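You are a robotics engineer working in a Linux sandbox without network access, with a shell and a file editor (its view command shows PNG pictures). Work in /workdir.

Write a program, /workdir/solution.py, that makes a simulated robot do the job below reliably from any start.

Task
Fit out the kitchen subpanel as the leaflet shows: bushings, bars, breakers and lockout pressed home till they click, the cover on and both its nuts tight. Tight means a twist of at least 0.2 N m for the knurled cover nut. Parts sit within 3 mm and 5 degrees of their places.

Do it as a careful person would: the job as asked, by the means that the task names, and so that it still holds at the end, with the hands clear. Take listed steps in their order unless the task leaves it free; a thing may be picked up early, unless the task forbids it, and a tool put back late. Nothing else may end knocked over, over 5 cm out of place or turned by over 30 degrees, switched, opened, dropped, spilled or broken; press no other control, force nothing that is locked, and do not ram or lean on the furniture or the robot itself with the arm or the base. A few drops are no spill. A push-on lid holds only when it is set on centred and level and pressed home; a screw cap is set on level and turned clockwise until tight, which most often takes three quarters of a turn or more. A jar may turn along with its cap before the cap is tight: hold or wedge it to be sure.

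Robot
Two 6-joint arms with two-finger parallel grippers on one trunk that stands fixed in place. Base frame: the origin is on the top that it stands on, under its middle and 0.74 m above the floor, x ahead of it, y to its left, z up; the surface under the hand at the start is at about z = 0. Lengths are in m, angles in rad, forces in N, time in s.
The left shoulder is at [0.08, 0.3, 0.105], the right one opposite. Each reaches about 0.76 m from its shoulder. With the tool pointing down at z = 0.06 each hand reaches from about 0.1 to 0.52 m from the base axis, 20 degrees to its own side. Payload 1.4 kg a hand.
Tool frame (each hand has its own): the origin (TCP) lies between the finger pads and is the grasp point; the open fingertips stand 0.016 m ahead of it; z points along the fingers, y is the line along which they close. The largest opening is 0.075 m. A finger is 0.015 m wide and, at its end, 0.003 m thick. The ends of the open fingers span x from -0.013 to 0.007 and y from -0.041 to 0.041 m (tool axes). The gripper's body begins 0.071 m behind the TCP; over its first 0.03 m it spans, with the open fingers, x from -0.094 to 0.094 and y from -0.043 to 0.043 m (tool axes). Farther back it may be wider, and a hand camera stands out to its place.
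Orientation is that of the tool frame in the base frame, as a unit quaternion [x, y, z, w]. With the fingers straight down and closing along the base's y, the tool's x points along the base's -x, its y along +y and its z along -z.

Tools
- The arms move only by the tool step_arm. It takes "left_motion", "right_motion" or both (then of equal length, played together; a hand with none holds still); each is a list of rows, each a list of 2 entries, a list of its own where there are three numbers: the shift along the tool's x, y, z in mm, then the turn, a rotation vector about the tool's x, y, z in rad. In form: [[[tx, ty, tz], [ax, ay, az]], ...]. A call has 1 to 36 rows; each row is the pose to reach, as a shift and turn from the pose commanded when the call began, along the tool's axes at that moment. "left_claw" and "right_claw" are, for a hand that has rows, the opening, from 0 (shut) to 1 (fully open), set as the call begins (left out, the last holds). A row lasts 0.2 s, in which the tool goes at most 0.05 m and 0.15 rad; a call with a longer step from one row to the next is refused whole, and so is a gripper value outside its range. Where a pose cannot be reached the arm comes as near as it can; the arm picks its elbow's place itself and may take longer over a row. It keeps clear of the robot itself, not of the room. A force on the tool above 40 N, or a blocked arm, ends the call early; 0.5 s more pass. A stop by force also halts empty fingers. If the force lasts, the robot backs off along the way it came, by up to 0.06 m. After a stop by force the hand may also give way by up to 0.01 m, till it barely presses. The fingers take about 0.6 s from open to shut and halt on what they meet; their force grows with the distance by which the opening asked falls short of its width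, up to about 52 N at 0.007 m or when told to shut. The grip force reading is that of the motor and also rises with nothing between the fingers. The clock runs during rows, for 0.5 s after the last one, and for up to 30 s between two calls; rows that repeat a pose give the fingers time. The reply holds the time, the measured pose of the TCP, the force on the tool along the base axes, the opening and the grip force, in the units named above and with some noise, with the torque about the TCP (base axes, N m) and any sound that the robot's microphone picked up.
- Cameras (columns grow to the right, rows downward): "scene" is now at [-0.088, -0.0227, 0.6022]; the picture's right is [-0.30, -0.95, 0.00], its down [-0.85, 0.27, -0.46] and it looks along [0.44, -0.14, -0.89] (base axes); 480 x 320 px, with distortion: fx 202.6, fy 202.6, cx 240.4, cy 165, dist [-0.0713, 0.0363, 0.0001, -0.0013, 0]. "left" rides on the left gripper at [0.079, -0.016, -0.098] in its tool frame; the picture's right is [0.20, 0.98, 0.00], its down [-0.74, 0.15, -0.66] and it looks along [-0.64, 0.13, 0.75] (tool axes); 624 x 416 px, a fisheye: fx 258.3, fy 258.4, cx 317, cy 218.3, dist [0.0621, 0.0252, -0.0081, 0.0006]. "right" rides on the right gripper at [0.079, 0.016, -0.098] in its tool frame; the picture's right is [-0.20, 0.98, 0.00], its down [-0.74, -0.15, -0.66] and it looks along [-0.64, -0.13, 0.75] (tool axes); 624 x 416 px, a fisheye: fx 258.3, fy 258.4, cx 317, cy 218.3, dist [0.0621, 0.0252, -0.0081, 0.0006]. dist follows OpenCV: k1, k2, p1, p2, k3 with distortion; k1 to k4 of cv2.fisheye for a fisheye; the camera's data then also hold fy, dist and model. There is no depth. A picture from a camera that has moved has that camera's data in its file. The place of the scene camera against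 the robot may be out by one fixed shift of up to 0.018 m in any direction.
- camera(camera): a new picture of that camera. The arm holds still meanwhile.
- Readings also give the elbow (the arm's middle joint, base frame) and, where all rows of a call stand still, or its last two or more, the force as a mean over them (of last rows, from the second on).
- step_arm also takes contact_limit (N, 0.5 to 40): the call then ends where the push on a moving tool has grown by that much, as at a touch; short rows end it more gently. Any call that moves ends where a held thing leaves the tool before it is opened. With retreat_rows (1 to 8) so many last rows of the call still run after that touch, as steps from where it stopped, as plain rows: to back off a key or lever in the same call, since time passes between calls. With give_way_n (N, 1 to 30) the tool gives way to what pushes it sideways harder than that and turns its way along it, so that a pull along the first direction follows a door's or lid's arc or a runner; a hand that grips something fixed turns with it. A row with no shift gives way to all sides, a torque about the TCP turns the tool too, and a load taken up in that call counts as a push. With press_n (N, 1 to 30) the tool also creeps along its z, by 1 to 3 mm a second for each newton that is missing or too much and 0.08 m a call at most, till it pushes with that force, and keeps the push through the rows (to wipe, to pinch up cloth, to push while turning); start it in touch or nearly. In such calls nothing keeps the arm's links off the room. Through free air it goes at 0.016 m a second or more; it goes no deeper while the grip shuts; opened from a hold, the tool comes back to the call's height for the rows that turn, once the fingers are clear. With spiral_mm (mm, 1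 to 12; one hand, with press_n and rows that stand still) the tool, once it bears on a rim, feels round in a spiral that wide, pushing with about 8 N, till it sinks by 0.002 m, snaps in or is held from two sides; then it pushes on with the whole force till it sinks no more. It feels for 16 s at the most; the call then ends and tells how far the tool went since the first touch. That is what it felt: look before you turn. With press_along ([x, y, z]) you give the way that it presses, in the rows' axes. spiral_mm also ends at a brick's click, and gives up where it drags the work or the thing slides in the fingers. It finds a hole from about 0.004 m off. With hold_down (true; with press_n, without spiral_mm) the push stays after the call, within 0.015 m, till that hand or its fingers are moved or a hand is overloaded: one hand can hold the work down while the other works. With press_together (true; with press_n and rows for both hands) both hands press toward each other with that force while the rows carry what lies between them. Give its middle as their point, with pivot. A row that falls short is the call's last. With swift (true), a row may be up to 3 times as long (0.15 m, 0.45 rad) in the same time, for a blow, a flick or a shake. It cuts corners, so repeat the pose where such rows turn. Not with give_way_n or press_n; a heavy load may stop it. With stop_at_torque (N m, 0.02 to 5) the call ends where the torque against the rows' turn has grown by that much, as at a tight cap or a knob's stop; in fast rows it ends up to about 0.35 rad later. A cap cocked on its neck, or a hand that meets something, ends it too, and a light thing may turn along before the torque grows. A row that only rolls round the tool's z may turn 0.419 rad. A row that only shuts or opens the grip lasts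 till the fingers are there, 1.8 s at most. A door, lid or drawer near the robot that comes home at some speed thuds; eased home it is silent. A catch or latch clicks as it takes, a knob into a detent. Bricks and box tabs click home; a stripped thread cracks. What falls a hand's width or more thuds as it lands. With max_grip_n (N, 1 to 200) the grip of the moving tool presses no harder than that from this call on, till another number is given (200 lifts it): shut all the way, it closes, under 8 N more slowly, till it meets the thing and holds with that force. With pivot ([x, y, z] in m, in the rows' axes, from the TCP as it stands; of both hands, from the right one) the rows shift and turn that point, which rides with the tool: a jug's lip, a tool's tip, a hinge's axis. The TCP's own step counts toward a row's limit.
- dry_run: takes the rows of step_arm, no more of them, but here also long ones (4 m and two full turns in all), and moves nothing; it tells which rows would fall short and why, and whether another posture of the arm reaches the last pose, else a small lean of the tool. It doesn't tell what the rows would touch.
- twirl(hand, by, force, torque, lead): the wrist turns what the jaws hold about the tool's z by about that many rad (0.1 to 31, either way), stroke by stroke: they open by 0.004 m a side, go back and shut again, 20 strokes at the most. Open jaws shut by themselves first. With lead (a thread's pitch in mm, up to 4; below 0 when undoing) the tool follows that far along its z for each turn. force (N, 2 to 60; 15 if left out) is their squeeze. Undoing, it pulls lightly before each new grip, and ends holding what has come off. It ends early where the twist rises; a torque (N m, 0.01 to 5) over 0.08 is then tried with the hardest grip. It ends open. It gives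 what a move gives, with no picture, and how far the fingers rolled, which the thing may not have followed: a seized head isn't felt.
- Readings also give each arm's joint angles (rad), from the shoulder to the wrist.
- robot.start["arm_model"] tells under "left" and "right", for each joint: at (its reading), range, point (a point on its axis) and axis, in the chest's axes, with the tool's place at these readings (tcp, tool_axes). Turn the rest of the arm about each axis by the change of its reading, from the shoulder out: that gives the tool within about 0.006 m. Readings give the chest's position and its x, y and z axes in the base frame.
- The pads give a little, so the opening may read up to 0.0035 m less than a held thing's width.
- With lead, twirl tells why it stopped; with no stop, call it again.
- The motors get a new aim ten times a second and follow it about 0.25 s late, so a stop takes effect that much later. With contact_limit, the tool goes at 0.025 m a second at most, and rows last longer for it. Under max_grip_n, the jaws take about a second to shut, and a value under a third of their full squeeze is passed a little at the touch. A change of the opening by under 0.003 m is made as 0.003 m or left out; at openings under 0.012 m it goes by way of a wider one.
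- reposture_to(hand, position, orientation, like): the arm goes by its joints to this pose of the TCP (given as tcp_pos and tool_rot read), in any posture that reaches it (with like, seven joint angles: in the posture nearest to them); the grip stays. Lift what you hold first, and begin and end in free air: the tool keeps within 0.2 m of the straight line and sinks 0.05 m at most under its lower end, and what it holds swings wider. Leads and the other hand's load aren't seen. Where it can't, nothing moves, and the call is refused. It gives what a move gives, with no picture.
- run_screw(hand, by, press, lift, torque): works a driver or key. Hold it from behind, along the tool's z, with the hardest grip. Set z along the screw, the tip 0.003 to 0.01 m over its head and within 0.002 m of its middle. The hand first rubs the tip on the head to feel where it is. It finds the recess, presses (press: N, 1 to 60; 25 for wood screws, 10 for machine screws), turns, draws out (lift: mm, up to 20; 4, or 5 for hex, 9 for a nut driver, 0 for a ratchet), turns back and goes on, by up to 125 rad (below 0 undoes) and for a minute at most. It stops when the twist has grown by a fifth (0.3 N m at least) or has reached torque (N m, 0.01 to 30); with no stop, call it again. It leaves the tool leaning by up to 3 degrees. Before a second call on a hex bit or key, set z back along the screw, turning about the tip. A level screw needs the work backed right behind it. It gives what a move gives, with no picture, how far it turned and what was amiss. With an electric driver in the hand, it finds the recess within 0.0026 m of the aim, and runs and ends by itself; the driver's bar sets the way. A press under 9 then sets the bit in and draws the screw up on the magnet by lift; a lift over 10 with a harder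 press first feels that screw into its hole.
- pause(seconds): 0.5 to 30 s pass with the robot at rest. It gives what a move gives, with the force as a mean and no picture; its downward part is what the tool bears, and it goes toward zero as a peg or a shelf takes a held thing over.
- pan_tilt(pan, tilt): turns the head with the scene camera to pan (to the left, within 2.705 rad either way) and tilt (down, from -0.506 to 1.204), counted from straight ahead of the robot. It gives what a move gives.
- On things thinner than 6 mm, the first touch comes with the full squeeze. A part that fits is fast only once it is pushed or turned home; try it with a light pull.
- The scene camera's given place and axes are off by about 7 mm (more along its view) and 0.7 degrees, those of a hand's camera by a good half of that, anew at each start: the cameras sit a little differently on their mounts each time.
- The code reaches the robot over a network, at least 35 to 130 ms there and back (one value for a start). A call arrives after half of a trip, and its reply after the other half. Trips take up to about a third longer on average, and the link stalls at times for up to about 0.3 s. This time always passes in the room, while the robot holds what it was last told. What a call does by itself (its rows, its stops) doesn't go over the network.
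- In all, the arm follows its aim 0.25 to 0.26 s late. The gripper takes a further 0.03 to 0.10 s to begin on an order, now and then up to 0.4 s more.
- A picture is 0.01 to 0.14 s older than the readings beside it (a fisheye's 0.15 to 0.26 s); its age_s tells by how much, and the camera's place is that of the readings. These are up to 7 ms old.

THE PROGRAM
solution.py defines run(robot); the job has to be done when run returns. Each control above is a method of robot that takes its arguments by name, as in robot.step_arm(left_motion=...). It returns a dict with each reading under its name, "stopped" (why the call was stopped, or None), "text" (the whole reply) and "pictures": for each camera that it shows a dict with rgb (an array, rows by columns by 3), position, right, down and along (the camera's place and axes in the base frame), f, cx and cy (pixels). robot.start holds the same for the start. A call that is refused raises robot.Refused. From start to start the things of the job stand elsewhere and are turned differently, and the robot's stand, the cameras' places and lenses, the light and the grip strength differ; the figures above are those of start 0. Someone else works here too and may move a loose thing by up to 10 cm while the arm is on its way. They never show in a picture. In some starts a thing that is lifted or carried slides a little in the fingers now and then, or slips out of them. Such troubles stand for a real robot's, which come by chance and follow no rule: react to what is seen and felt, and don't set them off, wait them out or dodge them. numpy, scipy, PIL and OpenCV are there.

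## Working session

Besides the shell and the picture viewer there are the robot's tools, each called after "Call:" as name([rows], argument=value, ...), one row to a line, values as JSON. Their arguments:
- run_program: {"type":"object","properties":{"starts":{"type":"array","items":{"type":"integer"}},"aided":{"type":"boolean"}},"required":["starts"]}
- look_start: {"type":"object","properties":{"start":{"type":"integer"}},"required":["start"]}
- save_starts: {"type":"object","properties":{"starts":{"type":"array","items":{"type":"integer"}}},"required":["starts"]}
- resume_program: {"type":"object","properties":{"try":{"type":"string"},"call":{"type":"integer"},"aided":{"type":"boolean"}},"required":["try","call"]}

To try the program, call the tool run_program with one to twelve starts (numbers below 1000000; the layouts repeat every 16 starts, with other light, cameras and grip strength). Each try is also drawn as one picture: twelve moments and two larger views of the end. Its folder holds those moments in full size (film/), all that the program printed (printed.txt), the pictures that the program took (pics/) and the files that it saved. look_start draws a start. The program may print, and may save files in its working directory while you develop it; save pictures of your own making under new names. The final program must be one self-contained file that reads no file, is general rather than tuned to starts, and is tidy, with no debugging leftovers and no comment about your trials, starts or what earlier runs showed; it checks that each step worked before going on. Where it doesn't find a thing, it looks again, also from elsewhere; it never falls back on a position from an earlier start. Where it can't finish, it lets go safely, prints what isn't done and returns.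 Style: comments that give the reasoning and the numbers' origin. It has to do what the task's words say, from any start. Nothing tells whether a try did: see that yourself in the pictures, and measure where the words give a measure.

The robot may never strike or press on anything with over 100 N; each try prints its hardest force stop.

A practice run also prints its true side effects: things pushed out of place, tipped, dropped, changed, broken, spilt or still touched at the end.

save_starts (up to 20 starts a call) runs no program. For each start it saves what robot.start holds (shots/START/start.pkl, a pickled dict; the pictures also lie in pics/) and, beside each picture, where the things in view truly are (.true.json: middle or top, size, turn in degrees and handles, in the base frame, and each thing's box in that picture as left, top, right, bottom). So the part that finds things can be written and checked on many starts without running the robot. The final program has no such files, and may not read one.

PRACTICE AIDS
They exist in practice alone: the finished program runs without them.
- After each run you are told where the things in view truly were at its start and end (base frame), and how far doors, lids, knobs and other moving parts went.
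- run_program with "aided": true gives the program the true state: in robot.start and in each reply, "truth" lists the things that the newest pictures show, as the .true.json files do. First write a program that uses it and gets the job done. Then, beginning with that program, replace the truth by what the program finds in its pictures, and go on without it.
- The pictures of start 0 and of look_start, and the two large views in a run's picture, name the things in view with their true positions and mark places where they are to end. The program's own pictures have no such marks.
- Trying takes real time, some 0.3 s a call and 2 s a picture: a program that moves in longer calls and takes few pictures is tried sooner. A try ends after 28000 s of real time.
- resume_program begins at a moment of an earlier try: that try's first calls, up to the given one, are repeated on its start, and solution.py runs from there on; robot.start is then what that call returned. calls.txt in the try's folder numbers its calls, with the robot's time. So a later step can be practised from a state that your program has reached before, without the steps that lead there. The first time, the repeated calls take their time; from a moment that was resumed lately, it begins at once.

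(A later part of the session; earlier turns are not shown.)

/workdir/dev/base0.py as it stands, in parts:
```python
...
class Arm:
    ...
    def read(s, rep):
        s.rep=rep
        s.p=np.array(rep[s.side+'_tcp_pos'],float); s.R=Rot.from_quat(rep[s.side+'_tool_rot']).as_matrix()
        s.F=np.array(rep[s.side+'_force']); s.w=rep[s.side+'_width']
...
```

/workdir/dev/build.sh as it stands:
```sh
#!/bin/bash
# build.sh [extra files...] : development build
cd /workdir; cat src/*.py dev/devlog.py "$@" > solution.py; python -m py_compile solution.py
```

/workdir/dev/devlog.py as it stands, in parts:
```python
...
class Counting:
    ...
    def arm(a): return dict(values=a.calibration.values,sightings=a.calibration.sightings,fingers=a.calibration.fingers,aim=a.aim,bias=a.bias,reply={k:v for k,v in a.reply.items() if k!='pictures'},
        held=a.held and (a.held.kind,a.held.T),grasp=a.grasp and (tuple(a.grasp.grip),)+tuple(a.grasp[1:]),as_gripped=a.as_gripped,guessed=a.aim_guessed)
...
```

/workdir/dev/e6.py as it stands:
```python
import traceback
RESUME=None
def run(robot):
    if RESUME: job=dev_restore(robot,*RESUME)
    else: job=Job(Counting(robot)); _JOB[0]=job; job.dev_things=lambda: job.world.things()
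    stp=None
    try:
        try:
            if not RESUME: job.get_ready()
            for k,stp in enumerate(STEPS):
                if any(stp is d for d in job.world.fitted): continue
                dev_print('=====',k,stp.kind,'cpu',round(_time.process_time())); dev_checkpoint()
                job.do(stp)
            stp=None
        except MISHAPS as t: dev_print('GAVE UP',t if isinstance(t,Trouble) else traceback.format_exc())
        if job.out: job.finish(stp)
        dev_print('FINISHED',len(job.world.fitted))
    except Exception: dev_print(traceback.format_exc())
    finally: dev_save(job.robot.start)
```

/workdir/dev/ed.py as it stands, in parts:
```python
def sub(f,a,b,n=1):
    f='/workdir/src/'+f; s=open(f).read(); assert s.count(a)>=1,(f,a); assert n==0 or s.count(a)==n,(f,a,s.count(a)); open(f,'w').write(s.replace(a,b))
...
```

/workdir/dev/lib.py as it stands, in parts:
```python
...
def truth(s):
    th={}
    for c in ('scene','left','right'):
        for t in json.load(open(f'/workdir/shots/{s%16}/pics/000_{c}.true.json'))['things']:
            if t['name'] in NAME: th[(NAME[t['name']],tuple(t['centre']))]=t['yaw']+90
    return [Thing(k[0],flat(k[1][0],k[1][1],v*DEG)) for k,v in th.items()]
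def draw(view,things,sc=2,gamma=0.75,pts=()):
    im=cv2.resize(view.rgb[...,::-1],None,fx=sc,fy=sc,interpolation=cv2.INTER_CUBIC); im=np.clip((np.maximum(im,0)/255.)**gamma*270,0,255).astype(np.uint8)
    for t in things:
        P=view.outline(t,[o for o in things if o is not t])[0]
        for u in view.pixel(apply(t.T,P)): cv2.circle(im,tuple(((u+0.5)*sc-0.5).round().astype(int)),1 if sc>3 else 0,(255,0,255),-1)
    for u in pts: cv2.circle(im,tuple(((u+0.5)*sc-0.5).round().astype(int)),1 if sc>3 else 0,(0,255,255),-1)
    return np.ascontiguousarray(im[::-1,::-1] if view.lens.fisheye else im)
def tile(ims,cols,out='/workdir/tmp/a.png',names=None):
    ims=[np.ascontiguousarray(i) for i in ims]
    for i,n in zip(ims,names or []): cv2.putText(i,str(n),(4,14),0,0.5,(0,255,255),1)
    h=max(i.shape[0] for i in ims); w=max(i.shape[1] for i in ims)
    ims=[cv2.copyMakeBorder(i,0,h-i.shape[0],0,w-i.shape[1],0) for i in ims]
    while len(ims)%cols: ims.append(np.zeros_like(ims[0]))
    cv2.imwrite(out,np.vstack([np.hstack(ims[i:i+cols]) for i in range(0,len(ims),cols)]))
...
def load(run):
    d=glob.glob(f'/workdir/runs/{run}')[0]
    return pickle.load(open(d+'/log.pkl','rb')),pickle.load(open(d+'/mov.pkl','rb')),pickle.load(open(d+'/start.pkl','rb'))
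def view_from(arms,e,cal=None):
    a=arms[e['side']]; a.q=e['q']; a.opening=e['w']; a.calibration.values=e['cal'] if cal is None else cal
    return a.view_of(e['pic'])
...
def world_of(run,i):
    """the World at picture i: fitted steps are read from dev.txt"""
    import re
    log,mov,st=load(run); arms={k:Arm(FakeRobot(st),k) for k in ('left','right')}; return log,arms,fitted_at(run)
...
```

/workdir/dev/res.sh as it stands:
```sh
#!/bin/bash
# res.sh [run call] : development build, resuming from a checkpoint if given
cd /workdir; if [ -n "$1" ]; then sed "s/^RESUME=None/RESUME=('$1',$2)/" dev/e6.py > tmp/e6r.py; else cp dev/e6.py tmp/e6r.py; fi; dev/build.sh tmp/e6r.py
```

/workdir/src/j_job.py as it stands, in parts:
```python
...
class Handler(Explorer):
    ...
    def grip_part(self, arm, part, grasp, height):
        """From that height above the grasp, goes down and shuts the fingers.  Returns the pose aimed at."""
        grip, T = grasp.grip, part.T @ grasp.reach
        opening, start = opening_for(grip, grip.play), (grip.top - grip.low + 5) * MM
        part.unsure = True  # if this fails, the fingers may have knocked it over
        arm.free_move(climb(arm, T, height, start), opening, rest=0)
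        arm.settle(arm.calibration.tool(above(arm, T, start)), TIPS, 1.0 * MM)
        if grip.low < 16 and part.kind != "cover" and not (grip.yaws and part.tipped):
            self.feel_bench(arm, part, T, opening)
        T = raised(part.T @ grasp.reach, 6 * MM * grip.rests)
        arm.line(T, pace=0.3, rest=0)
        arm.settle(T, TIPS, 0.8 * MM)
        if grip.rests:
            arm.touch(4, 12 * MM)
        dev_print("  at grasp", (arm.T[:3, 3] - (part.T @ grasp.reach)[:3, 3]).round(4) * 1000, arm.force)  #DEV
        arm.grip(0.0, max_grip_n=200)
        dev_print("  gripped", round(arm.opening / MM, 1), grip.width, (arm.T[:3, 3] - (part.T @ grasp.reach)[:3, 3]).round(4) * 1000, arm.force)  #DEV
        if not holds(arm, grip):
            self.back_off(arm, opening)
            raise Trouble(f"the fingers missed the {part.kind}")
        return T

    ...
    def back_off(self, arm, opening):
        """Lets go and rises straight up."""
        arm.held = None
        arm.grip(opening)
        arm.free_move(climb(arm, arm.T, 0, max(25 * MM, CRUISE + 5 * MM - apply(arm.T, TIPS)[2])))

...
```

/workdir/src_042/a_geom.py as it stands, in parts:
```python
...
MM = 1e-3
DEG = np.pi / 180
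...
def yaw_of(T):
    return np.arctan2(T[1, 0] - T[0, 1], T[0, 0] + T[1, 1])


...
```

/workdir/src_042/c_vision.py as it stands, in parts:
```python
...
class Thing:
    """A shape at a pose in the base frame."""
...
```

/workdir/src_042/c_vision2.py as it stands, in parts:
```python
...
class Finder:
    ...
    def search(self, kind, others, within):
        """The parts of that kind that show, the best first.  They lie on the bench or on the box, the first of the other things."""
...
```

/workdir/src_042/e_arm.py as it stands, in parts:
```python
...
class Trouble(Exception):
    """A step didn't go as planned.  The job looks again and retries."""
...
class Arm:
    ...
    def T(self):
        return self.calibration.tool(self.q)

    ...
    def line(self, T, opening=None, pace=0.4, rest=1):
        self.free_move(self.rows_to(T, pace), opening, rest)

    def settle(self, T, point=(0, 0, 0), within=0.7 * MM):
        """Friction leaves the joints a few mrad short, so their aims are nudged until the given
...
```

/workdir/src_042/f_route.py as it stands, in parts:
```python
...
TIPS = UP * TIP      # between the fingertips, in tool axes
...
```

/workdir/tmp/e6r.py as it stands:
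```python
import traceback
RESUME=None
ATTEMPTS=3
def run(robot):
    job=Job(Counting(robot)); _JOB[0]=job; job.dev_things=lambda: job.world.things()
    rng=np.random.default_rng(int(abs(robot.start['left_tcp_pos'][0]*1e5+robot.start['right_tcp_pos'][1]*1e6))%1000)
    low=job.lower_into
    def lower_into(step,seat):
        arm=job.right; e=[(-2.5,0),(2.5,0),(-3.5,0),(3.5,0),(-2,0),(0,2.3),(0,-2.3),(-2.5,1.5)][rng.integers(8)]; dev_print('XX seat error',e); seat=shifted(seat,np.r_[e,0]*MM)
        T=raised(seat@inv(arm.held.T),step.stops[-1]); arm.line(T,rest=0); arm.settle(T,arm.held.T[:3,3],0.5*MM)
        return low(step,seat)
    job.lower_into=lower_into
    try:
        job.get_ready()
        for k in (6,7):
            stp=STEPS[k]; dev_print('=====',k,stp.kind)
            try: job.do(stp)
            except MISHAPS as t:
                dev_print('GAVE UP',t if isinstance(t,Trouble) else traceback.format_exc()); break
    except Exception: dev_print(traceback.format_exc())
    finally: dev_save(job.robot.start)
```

```bash
cd /workdir/dev; cat > /tmp/p1.py <<'E'
from lib import *
log,arms,fitted=world_of('043_start257',0)
print([ (t.kind,t.T[:3,3].round(4),round(yaw_of(t.T)/DEG)) for t in truth(257) if t.kind=='main'])
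ims=[]
for i in (21,):
    e=log[i]; v=view_from(arms,e)
    th=[Thing(k,T) for k,T in log[i+1]['things'] if k=='main']+[Thing(k,T) for k,T in log[i]['things'] if k=='main']
    for t in th:
        print(i,t.T[:3,3].round(4),round(yaw_of(t.T)/DEG))
        im=draw(v,[t],5,0.55); ims.append(im[900:1850,1150:2000])
    print(e['cal'].round(4))
tile(ims,2)
E
PYTHONPATH=. python /tmp/p1.py; python sum.py 043_start257 0 62 2>/dev/null| cut -c1-200 | head -40; cd ..; python dev/sum.py 043_start257 0 62 | cut -c1-200
```

```text
## 043_start257
[0s p0 m0] right fingers 0.7890625
[9s p1 m2] first sight (0.92, array([ 11.125, -11.407, -3.385, 0.914, 2.627, 0.62 ]))
[14s p2 m3] box 0.84 855 [ 0.5 -1.3 -0.3 0.1 -0. -0.3]
[19s p3 m4] box 0.87 837 [-0.2 -0.2 -0.4 -0.2 -0.1 -0.2]
[19s p3 m4] left fingers 0.9453125
[28s p4 m6] first sight (0.8, array([ 3.097, 22.756, -8.676, 2.986, 2.2 , 0.115]))
[31s p5 m7] box 0.79 869 [-0.1 0.4 -0.1 0.1 0.1 0. ]
[35s p6 m8] box 0.87 842 [-0.5 -0.4 0.6 0.2 0. 0.2]
[38s p7 m9] box 0.73 565 [-2.1 -1.1 3.3 -0.2 0.2 0.1]
[44s p8 m10] new cover [ 0.312 0.17 -0.001] -10 up [-0. -0. 1.] -1.4
[44s p8 m10] survey left [-0.94 1.56 -1.46 -0.07 -0.01 0.03] missing ['yellow', 'blue', 'bushing', 'lockout', 'ground', 'white', 'main', 'neutral', 'nut']
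[50s p9 m11] new ground [ 0.514 0.12 -0.008] 21 up [-0. -0. 1.] -8.0
[50s p9 m11] new neutral [ 0.547 -0. -0.009] 0 up [-0. 0. 1.] -9.3
[50s p9 m11] new nut [ 0.576 0.114 -0.006] 0 up [-0. -0. 1.] -6.4
[50s p9 m11] new nut [ 0.583 0.025 -0.005] 0 up [-0. -0. 1.] -5.4
[50s p9 m11] survey left [-0.21 0.9 -0.68 0.12 0.01 0.04] missing ['yellow', 'blue', 'bushing', 'lockout', 'white', 'main']
[54s p10 m12] survey left [-0.22 1.17 -1. -0.03 -0. 0.05] missing ['yellow', 'blue', 'bushing', 'lockout', 'white', 'main']
[60s p11 m13] survey left [ 0.42 2.11 -1.86 -0.11 0.02 0.95] missing ['yellow', 'blue', 'bushing', 'lockout', 'white', 'main']
## 043_start257
[0s p0 m0] right fingers 0.7890625
[9s p1 m2] first sight (0.92, array([ 11.125, -11.407, -3.385, 0.914, 2.627, 0.62 ]))
[14s p2 m3] box 0.84 855 [ 0.5 -1.3 -0.3 0.1 -0. -0.3]
[19s p3 m4] box 0.87 837 [-0.2 -0.2 -0.4 -0.2 -0.1 -0.2]
[19s p3 m4] left fingers 0.9453125
[28s p4 m6] first sight (0.8, array([ 3.097, 22.756, -8.676, 2.986, 2.2 , 0.115]))
[31s p5 m7] box 0.79 869 [-0.1 0.4 -0.1 0.1 0.1 0. ]
[35s p6 m8] box 0.87 842 [-0.5 -0.4 0.6 0.2 0. 0.2]
[38s p7 m9] box 0.73 565 [-2.1 -1.1 3.3 -0.2 0.2 0.1]
[44s p8 m10] new cover [ 0.312 0.17 -0.001] -10 up [-0. -0. 1.] -1.4
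[44s p8 m10] survey left [-0.94 1.56 -1.46 -0.07 -0.01 0.03] missing ['yellow', 'blue', 'bushing', 'lockout', 'ground', 'white', 'main', 'neutral', 'nut']
[50s p9 m11] new ground [ 0.514 0.12 -0.008] 21 up [-0. -0. 1.] -8.0
[50s p9 m11] new neutral [ 0.547 -0. -0.009] 0 up [-0. 0. 1.] -9.3
[50s p9 m11] new nut [ 0.576 0.114 -0.006] 0 up [-0. -0. 1.] -6.4
[50s p9 m11] new nut [ 0.583 0.025 -0.005] 0 up [-0. -0. 1.] -5.4
[50s p9 m11] survey left [-0.21 0.9 -0.68 0.12 0.01 0.04] missing ['yellow', 'blue', 'bushing', 'lockout', 'white', 'main']
[54s p10 m12] survey left [-0.22 1.17 -1. -0.03 -0. 0.05] missing ['yellow', 'blue', 'bushing', 'lockout', 'white', 'main']
[60s p11 m13] survey left [ 0.42 2.11 -1.86 -0.11 0.02 0.95] missing ['yellow', 'blue', 'bushing', 'lockout', 'white', 'main']Traceback (most recent call last):
  File "/tmp/p1.py", line 1, in <module>
    from lib import *
  File "/workdir/dev/lib.py", line 3, in <module>
    for _f in sorted(glob.glob('/workdir/src/*.py')): exec(compile(open(_f).read(),_f,'exec'))
                                                      ~~~~^^^^^^^^^^^^^^^^^^^^^^^^^^^^^^^^^^^^
  File "/workdir/src/a_geom.py", line 8, in <module>
    import cv2
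ModuleNotFoundError: No module named 'cv2'
```

View /workdir/tmp/a.png

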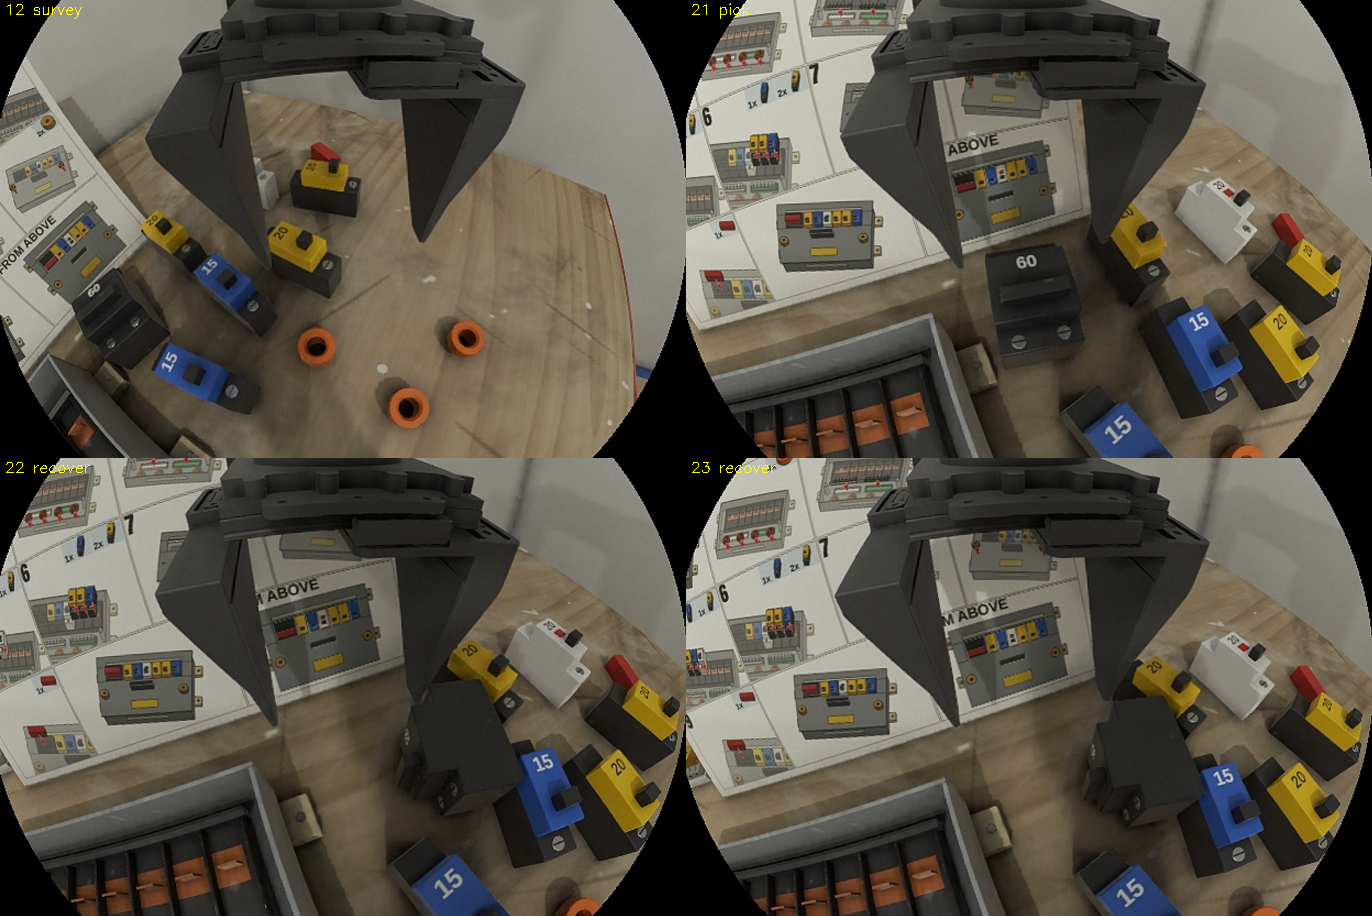

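```bash
cd /workdir/dev; PYTHONPATH=.:$PYTHONPATH python /tmp/p1.py
```

```text
[('main', array([ 0.429, -0.396,  0.   ]), -12)]
21 [ 0.427 -0.396 -0.003] -12
21 [ 0.428 -0.395 -0.004] -12
[-0.003  0.001  0.006  0.026 -0.035 -0.002 -0.009 -0.    -0.019 -0.013 -0.008  0.007  0.001  0.004 -0.    -0.003 -0.001 -0.001 -0.005]
```

View /workdir/tmp/a.png

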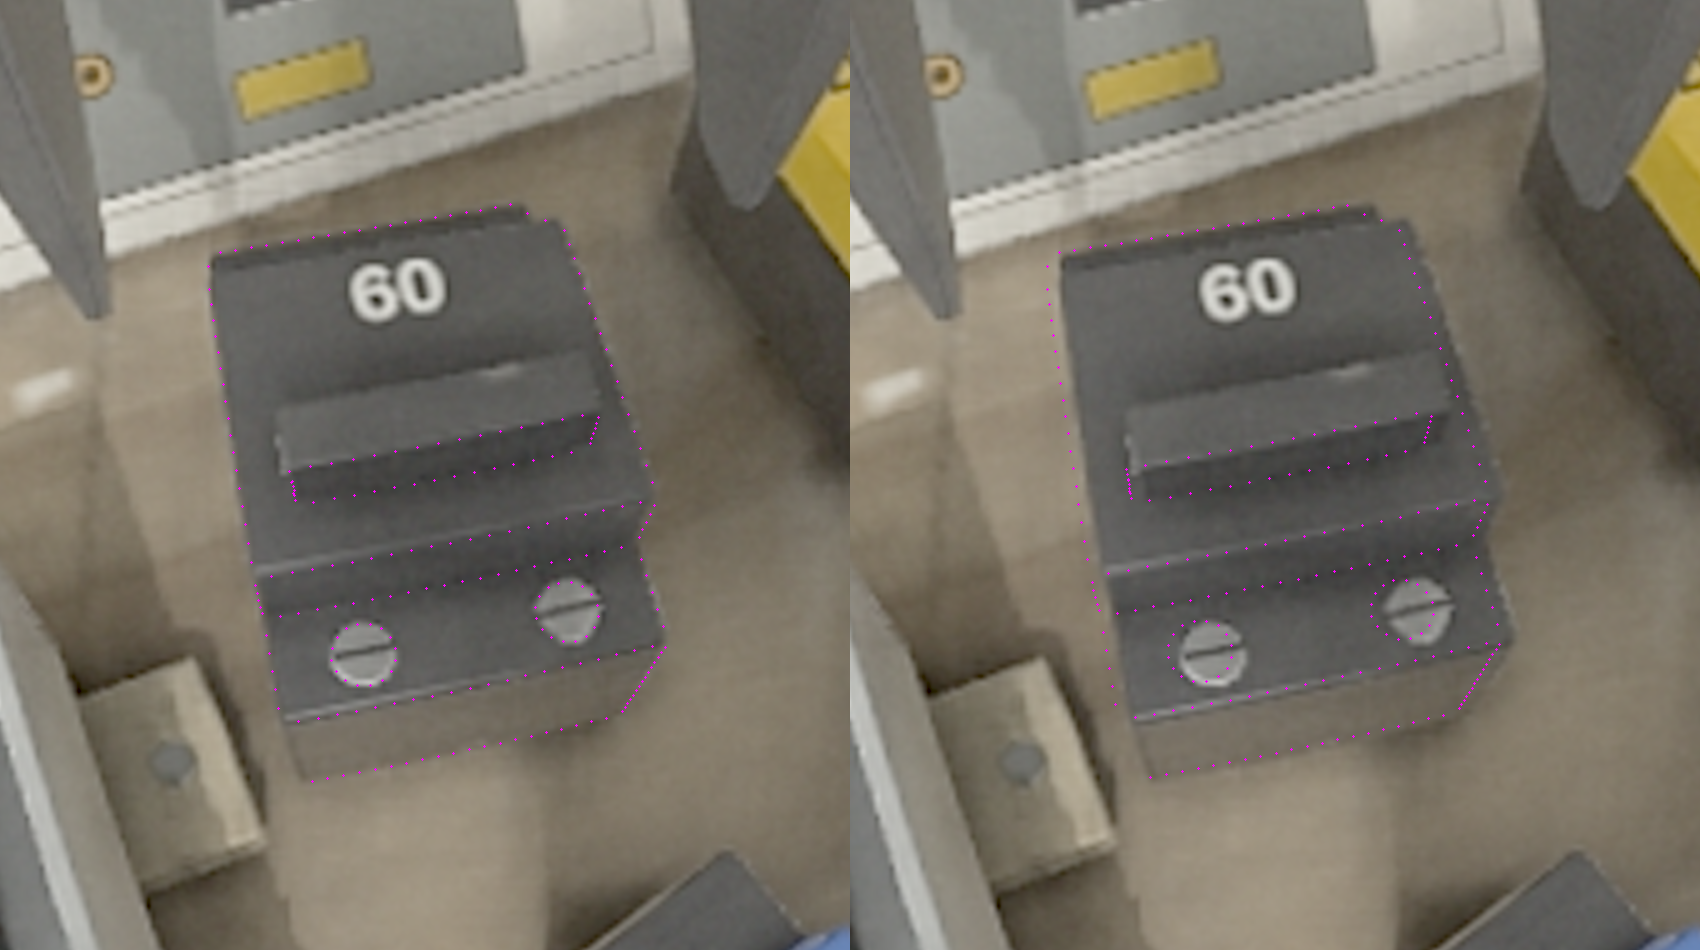

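```bash
cd /workdir/dev; cat > /tmp/p2.py <<'E'
import glob,re,numpy as np,pickle
rows=[]
for d in sorted(glob.glob('/workdir/runs/0[234][0-9]_start*')):
    try: L=open(d+'/dev.txt').read().split('\n')
    except: continue
    if int(d.split('/')[-1][:3])<26: continue
    kind=None
    for i,l in enumerate(L):
        m=re.search(r'pick (\w+) (\w+)',l)
        if m: kind=m.group(2)
        if 'at grasp' in l:
            a=re.findall(r'\[([^\]]*)\]',l); off=np.array(a[1].split(),float); F=np.array(a[2].split(),float)
            nxt=' '.join(L[i+1:i+4])
            rows.append((d.split('/')[-1],kind,off,F,'missed' in nxt,a[0]))
print(len(rows))
for r in rows:
    if r[4] or r[3][2]>11 or (r[2][2]>3 and r[1]!='cover'): print(r)
import collections
for k in sorted({r[1] for r in rows}):
    z=np.array([r[2][2] for r in rows if r[1]==k]); f=np.array([r[3][2] for r in rows if r[1]==k]); print(k,len(z),np.percentile(z,[1,50,99]).round(1),np.percentile(f,[1,50,99]).round(1))
E
python /tmp/p2.py; grep -n "rests" ../src/g_grasp.py | head
```

```text
1251
('026_start201', 'white', array([ 2.6, -2.4, 12.3]), array([-5.2,  4.4, -2.7]), True, '720s p84 m342')
('026_start202', 'nut', array([ 2. , -0.3,  3.4]), array([-5.2,  2.3, -1.2]), False, '933s p115 m464')
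('026_start206', 'neutral', array([0.8, 0.7, 3.5]), array([-3.2, -1.6, -0.7]), False, '357s p47 m144')
('026_start207', 'nut', array([ 1.4, -1.1,  3.2]), array([-8.4,  4. , -1.6]), False, '874s p103 m428')
('026_start210', 'neutral', array([1.5, 1. , 3.1]), array([10.7,  5.6,  0.7]), False, '355s p49 m150')
('026_start210', 'ground', array([2.4, 1.6, 4.6]), array([-6.8, -3.5, -1.4]), False, '418s p58 m192')
('026_start210', 'nut', array([2.9, 1.4, 3.8]), array([6.7, 3.6, 0.6]), False, '909s p119 m479')
('028_start213', 'white', array([ 3.4, -1.4, 10.6]), array([-5.6,  6.4, -2.3]), True, '563s p68 m283')
('028_start219', 'nut', array([ 2.8, -1.4,  3.5]), array([-4.3,  2. , -1.3]), False, '856s p98 m459')
('031_start227', 'nut', array([1. , 0.4, 1.1]), array([-9.5,  3.2, -1. ]), True, '886s p98 m453')
('031_start229', 'white', array([ 4.1, -2.1, 12.2]), array([-4.9,  4.8, -1.6]), True, '658s p76 m337')
('031_start231', 'ground', array([ 1.6, -1.4,  3.9]), array([-6.5,  2.6, -0.4]), False, '421s p45 m162')
('036_start235', 'nut', array([ 1. , -0.9,  3.7]), array([-11.8,   4.2,  -1.8]), False, '817s p94 m426')
('036_start243', 'nut', array([ 1.4, -0.7,  3.7]), array([-3.7,  1.6, -0.3]), False, '1179s p117 m558')
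('038_start237', 'neutral', array([ 2.1, -1.1,  3.8]), array([-9.5,  3.4, -1.1]), False, '108s p16 m32')
('039_start241', 'neutral', array([1.4, 0.8, 3.6]), array([-4.1, -2.9, -1.2]), True, '98s p17 m31')
('040_start241', 'neutral', array([1.8, 1.7, 1.9]), array([3.9, 3.2, 0. ]), True, '99s p17 m33')
('043_start257', 'main', array([-3.4, -0.3,  4.4]), array([ 5.6,  4. , 29.9]), True, '114s p22 m33')
blue 114 [-0.5  0.8  2.1] [-1.5  1.   3.3]
bushing 235 [-1.1  0.   1.2] [-2.6 -1.1  1.8]
cover 57 [-1.6  0.1  3.7] [-2.5  0.3  2. ]
ground 148 [-2.8  0.   3.4] [-2.9 -1.   1.7]
lockout 56 [-1.   0.2  1.8] [-2.4 -1.1  1.2]
main 67 [-1.1  0.   2.5] [-2.2  0.6 11.7]
neutral 116 [-3.1 -0.1  3.6] [-2.6 -0.6  2.2]
nut 214 [-2.4 -0.2  3.7] [-3.  -0.7  1.7]
white 65 [-1.1  1.  12.2] [-3.2 -1.5  4.6]
yellow 179 [-0.2  1.   2.4] [-2.3 -0.5  3. ]
29:Grip = namedtuple("Grip", "x low top width yaws cost play rests", defaults=(0.0, 8.0, False))
71:                        for side in ((0,) if grip.yaws is ANY_WAY or grip.rests else (0, 0.1, -0.1, 0.2, -0.2, 0.3, -0.3))),
```

```bash
cd /workdir/dev; cat ed.py; cat > /tmp/p1.py <<'E'
from ed import *
sub('j_job.py','''        arm.line(T, pace=0.3, rest=0)
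        arm.settle(T, TIPS, 0.8 * MM)
''','''        arm.line(T, pace=0.3, rest=0)
        if arm.force[2] > 12:  # friction alone reads under 5 N here; shutting now would flick the part away
            self.back_off(arm, opening)
            raise Trouble(f"a finger has come down on something by the {part.kind}")
        arm.settle(T, TIPS, 0.8 * MM)
''',1)
E
PYTHONPATH=.:$PYTHONPATH python /tmp/p1.py; cat > /tmp/p3.py <<'E'
import glob,pickle,numpy as np
# force z in all pick moves that are plain (no press), with open empty fingers
out=[]
for d in sorted(glob.glob('/workdir/runs/04[23]_start*')+glob.glob('/workdir/runs/03[16]_start*')):
    mov=pickle.load(open(d+'/mov.pkl','rb'))
    for i,m in enumerate(mov):
        if m['tag']=='pick' and not any(k in m['args'] for k in ('press_n','contact_limit','max_grip_n')):
            nxt=[j for j in range(i+1,min(i+9,len(mov))) if 'max_grip_n' in mov[j]['args'] and mov[j]['tag']=='pick']
            if nxt: out.append((m['rep'][m['side']+'_force'][2],d[-12:],i+1,nxt[0]-i))
out.sort(reverse=True); print(len(out)); print(out[:16])
E
python /tmp/p3.py
```

```text
def sub(f,a,b,n=1):
    f='/workdir/src/'+f; s=open(f).read(); assert s.count(a)>=1,(f,a); assert n==0 or s.count(a)==n,(f,a,s.count(a)); open(f,'w').write(s.replace(a,b))
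def between(f,a,b,new):
    f='/workdir/src/'+f; s=open(f).read(); assert s.count(a)==1,(f,a,s.count(a)); i=s.index(a); j=s.index(b,i+1) if b else len(s); open(f,'w').write(s[:i]+new+s[j:])
3602
[(29.9, '043_start257', 33, 1), (29.8, '043_start257', 31, 3), (29.8, '043_start257', 29, 5), (29.7, '043_start257', 28, 6), (28.3, '043_start257', 30, 4), (27.7, '043_start257', 32, 2), (20.6, '043_start257', 27, 7), (4.0, '031_start229', 330, 8), (3.2, '031_start224', 359, 8), (3.1, '042_start247', 380, 5), (2.8, '042_start257', 484, 7), (2.8, '042_start257', 294, 5), (2.8, '042_start257', 291, 8), (2.8, '042_start255', 296, 8), (2.8, '036_start243', 202, 6), (2.8, '036_start241', 50, 6)]
```

```bash
cd /workdir; dev/res.sh
```

```text
(no output)
```

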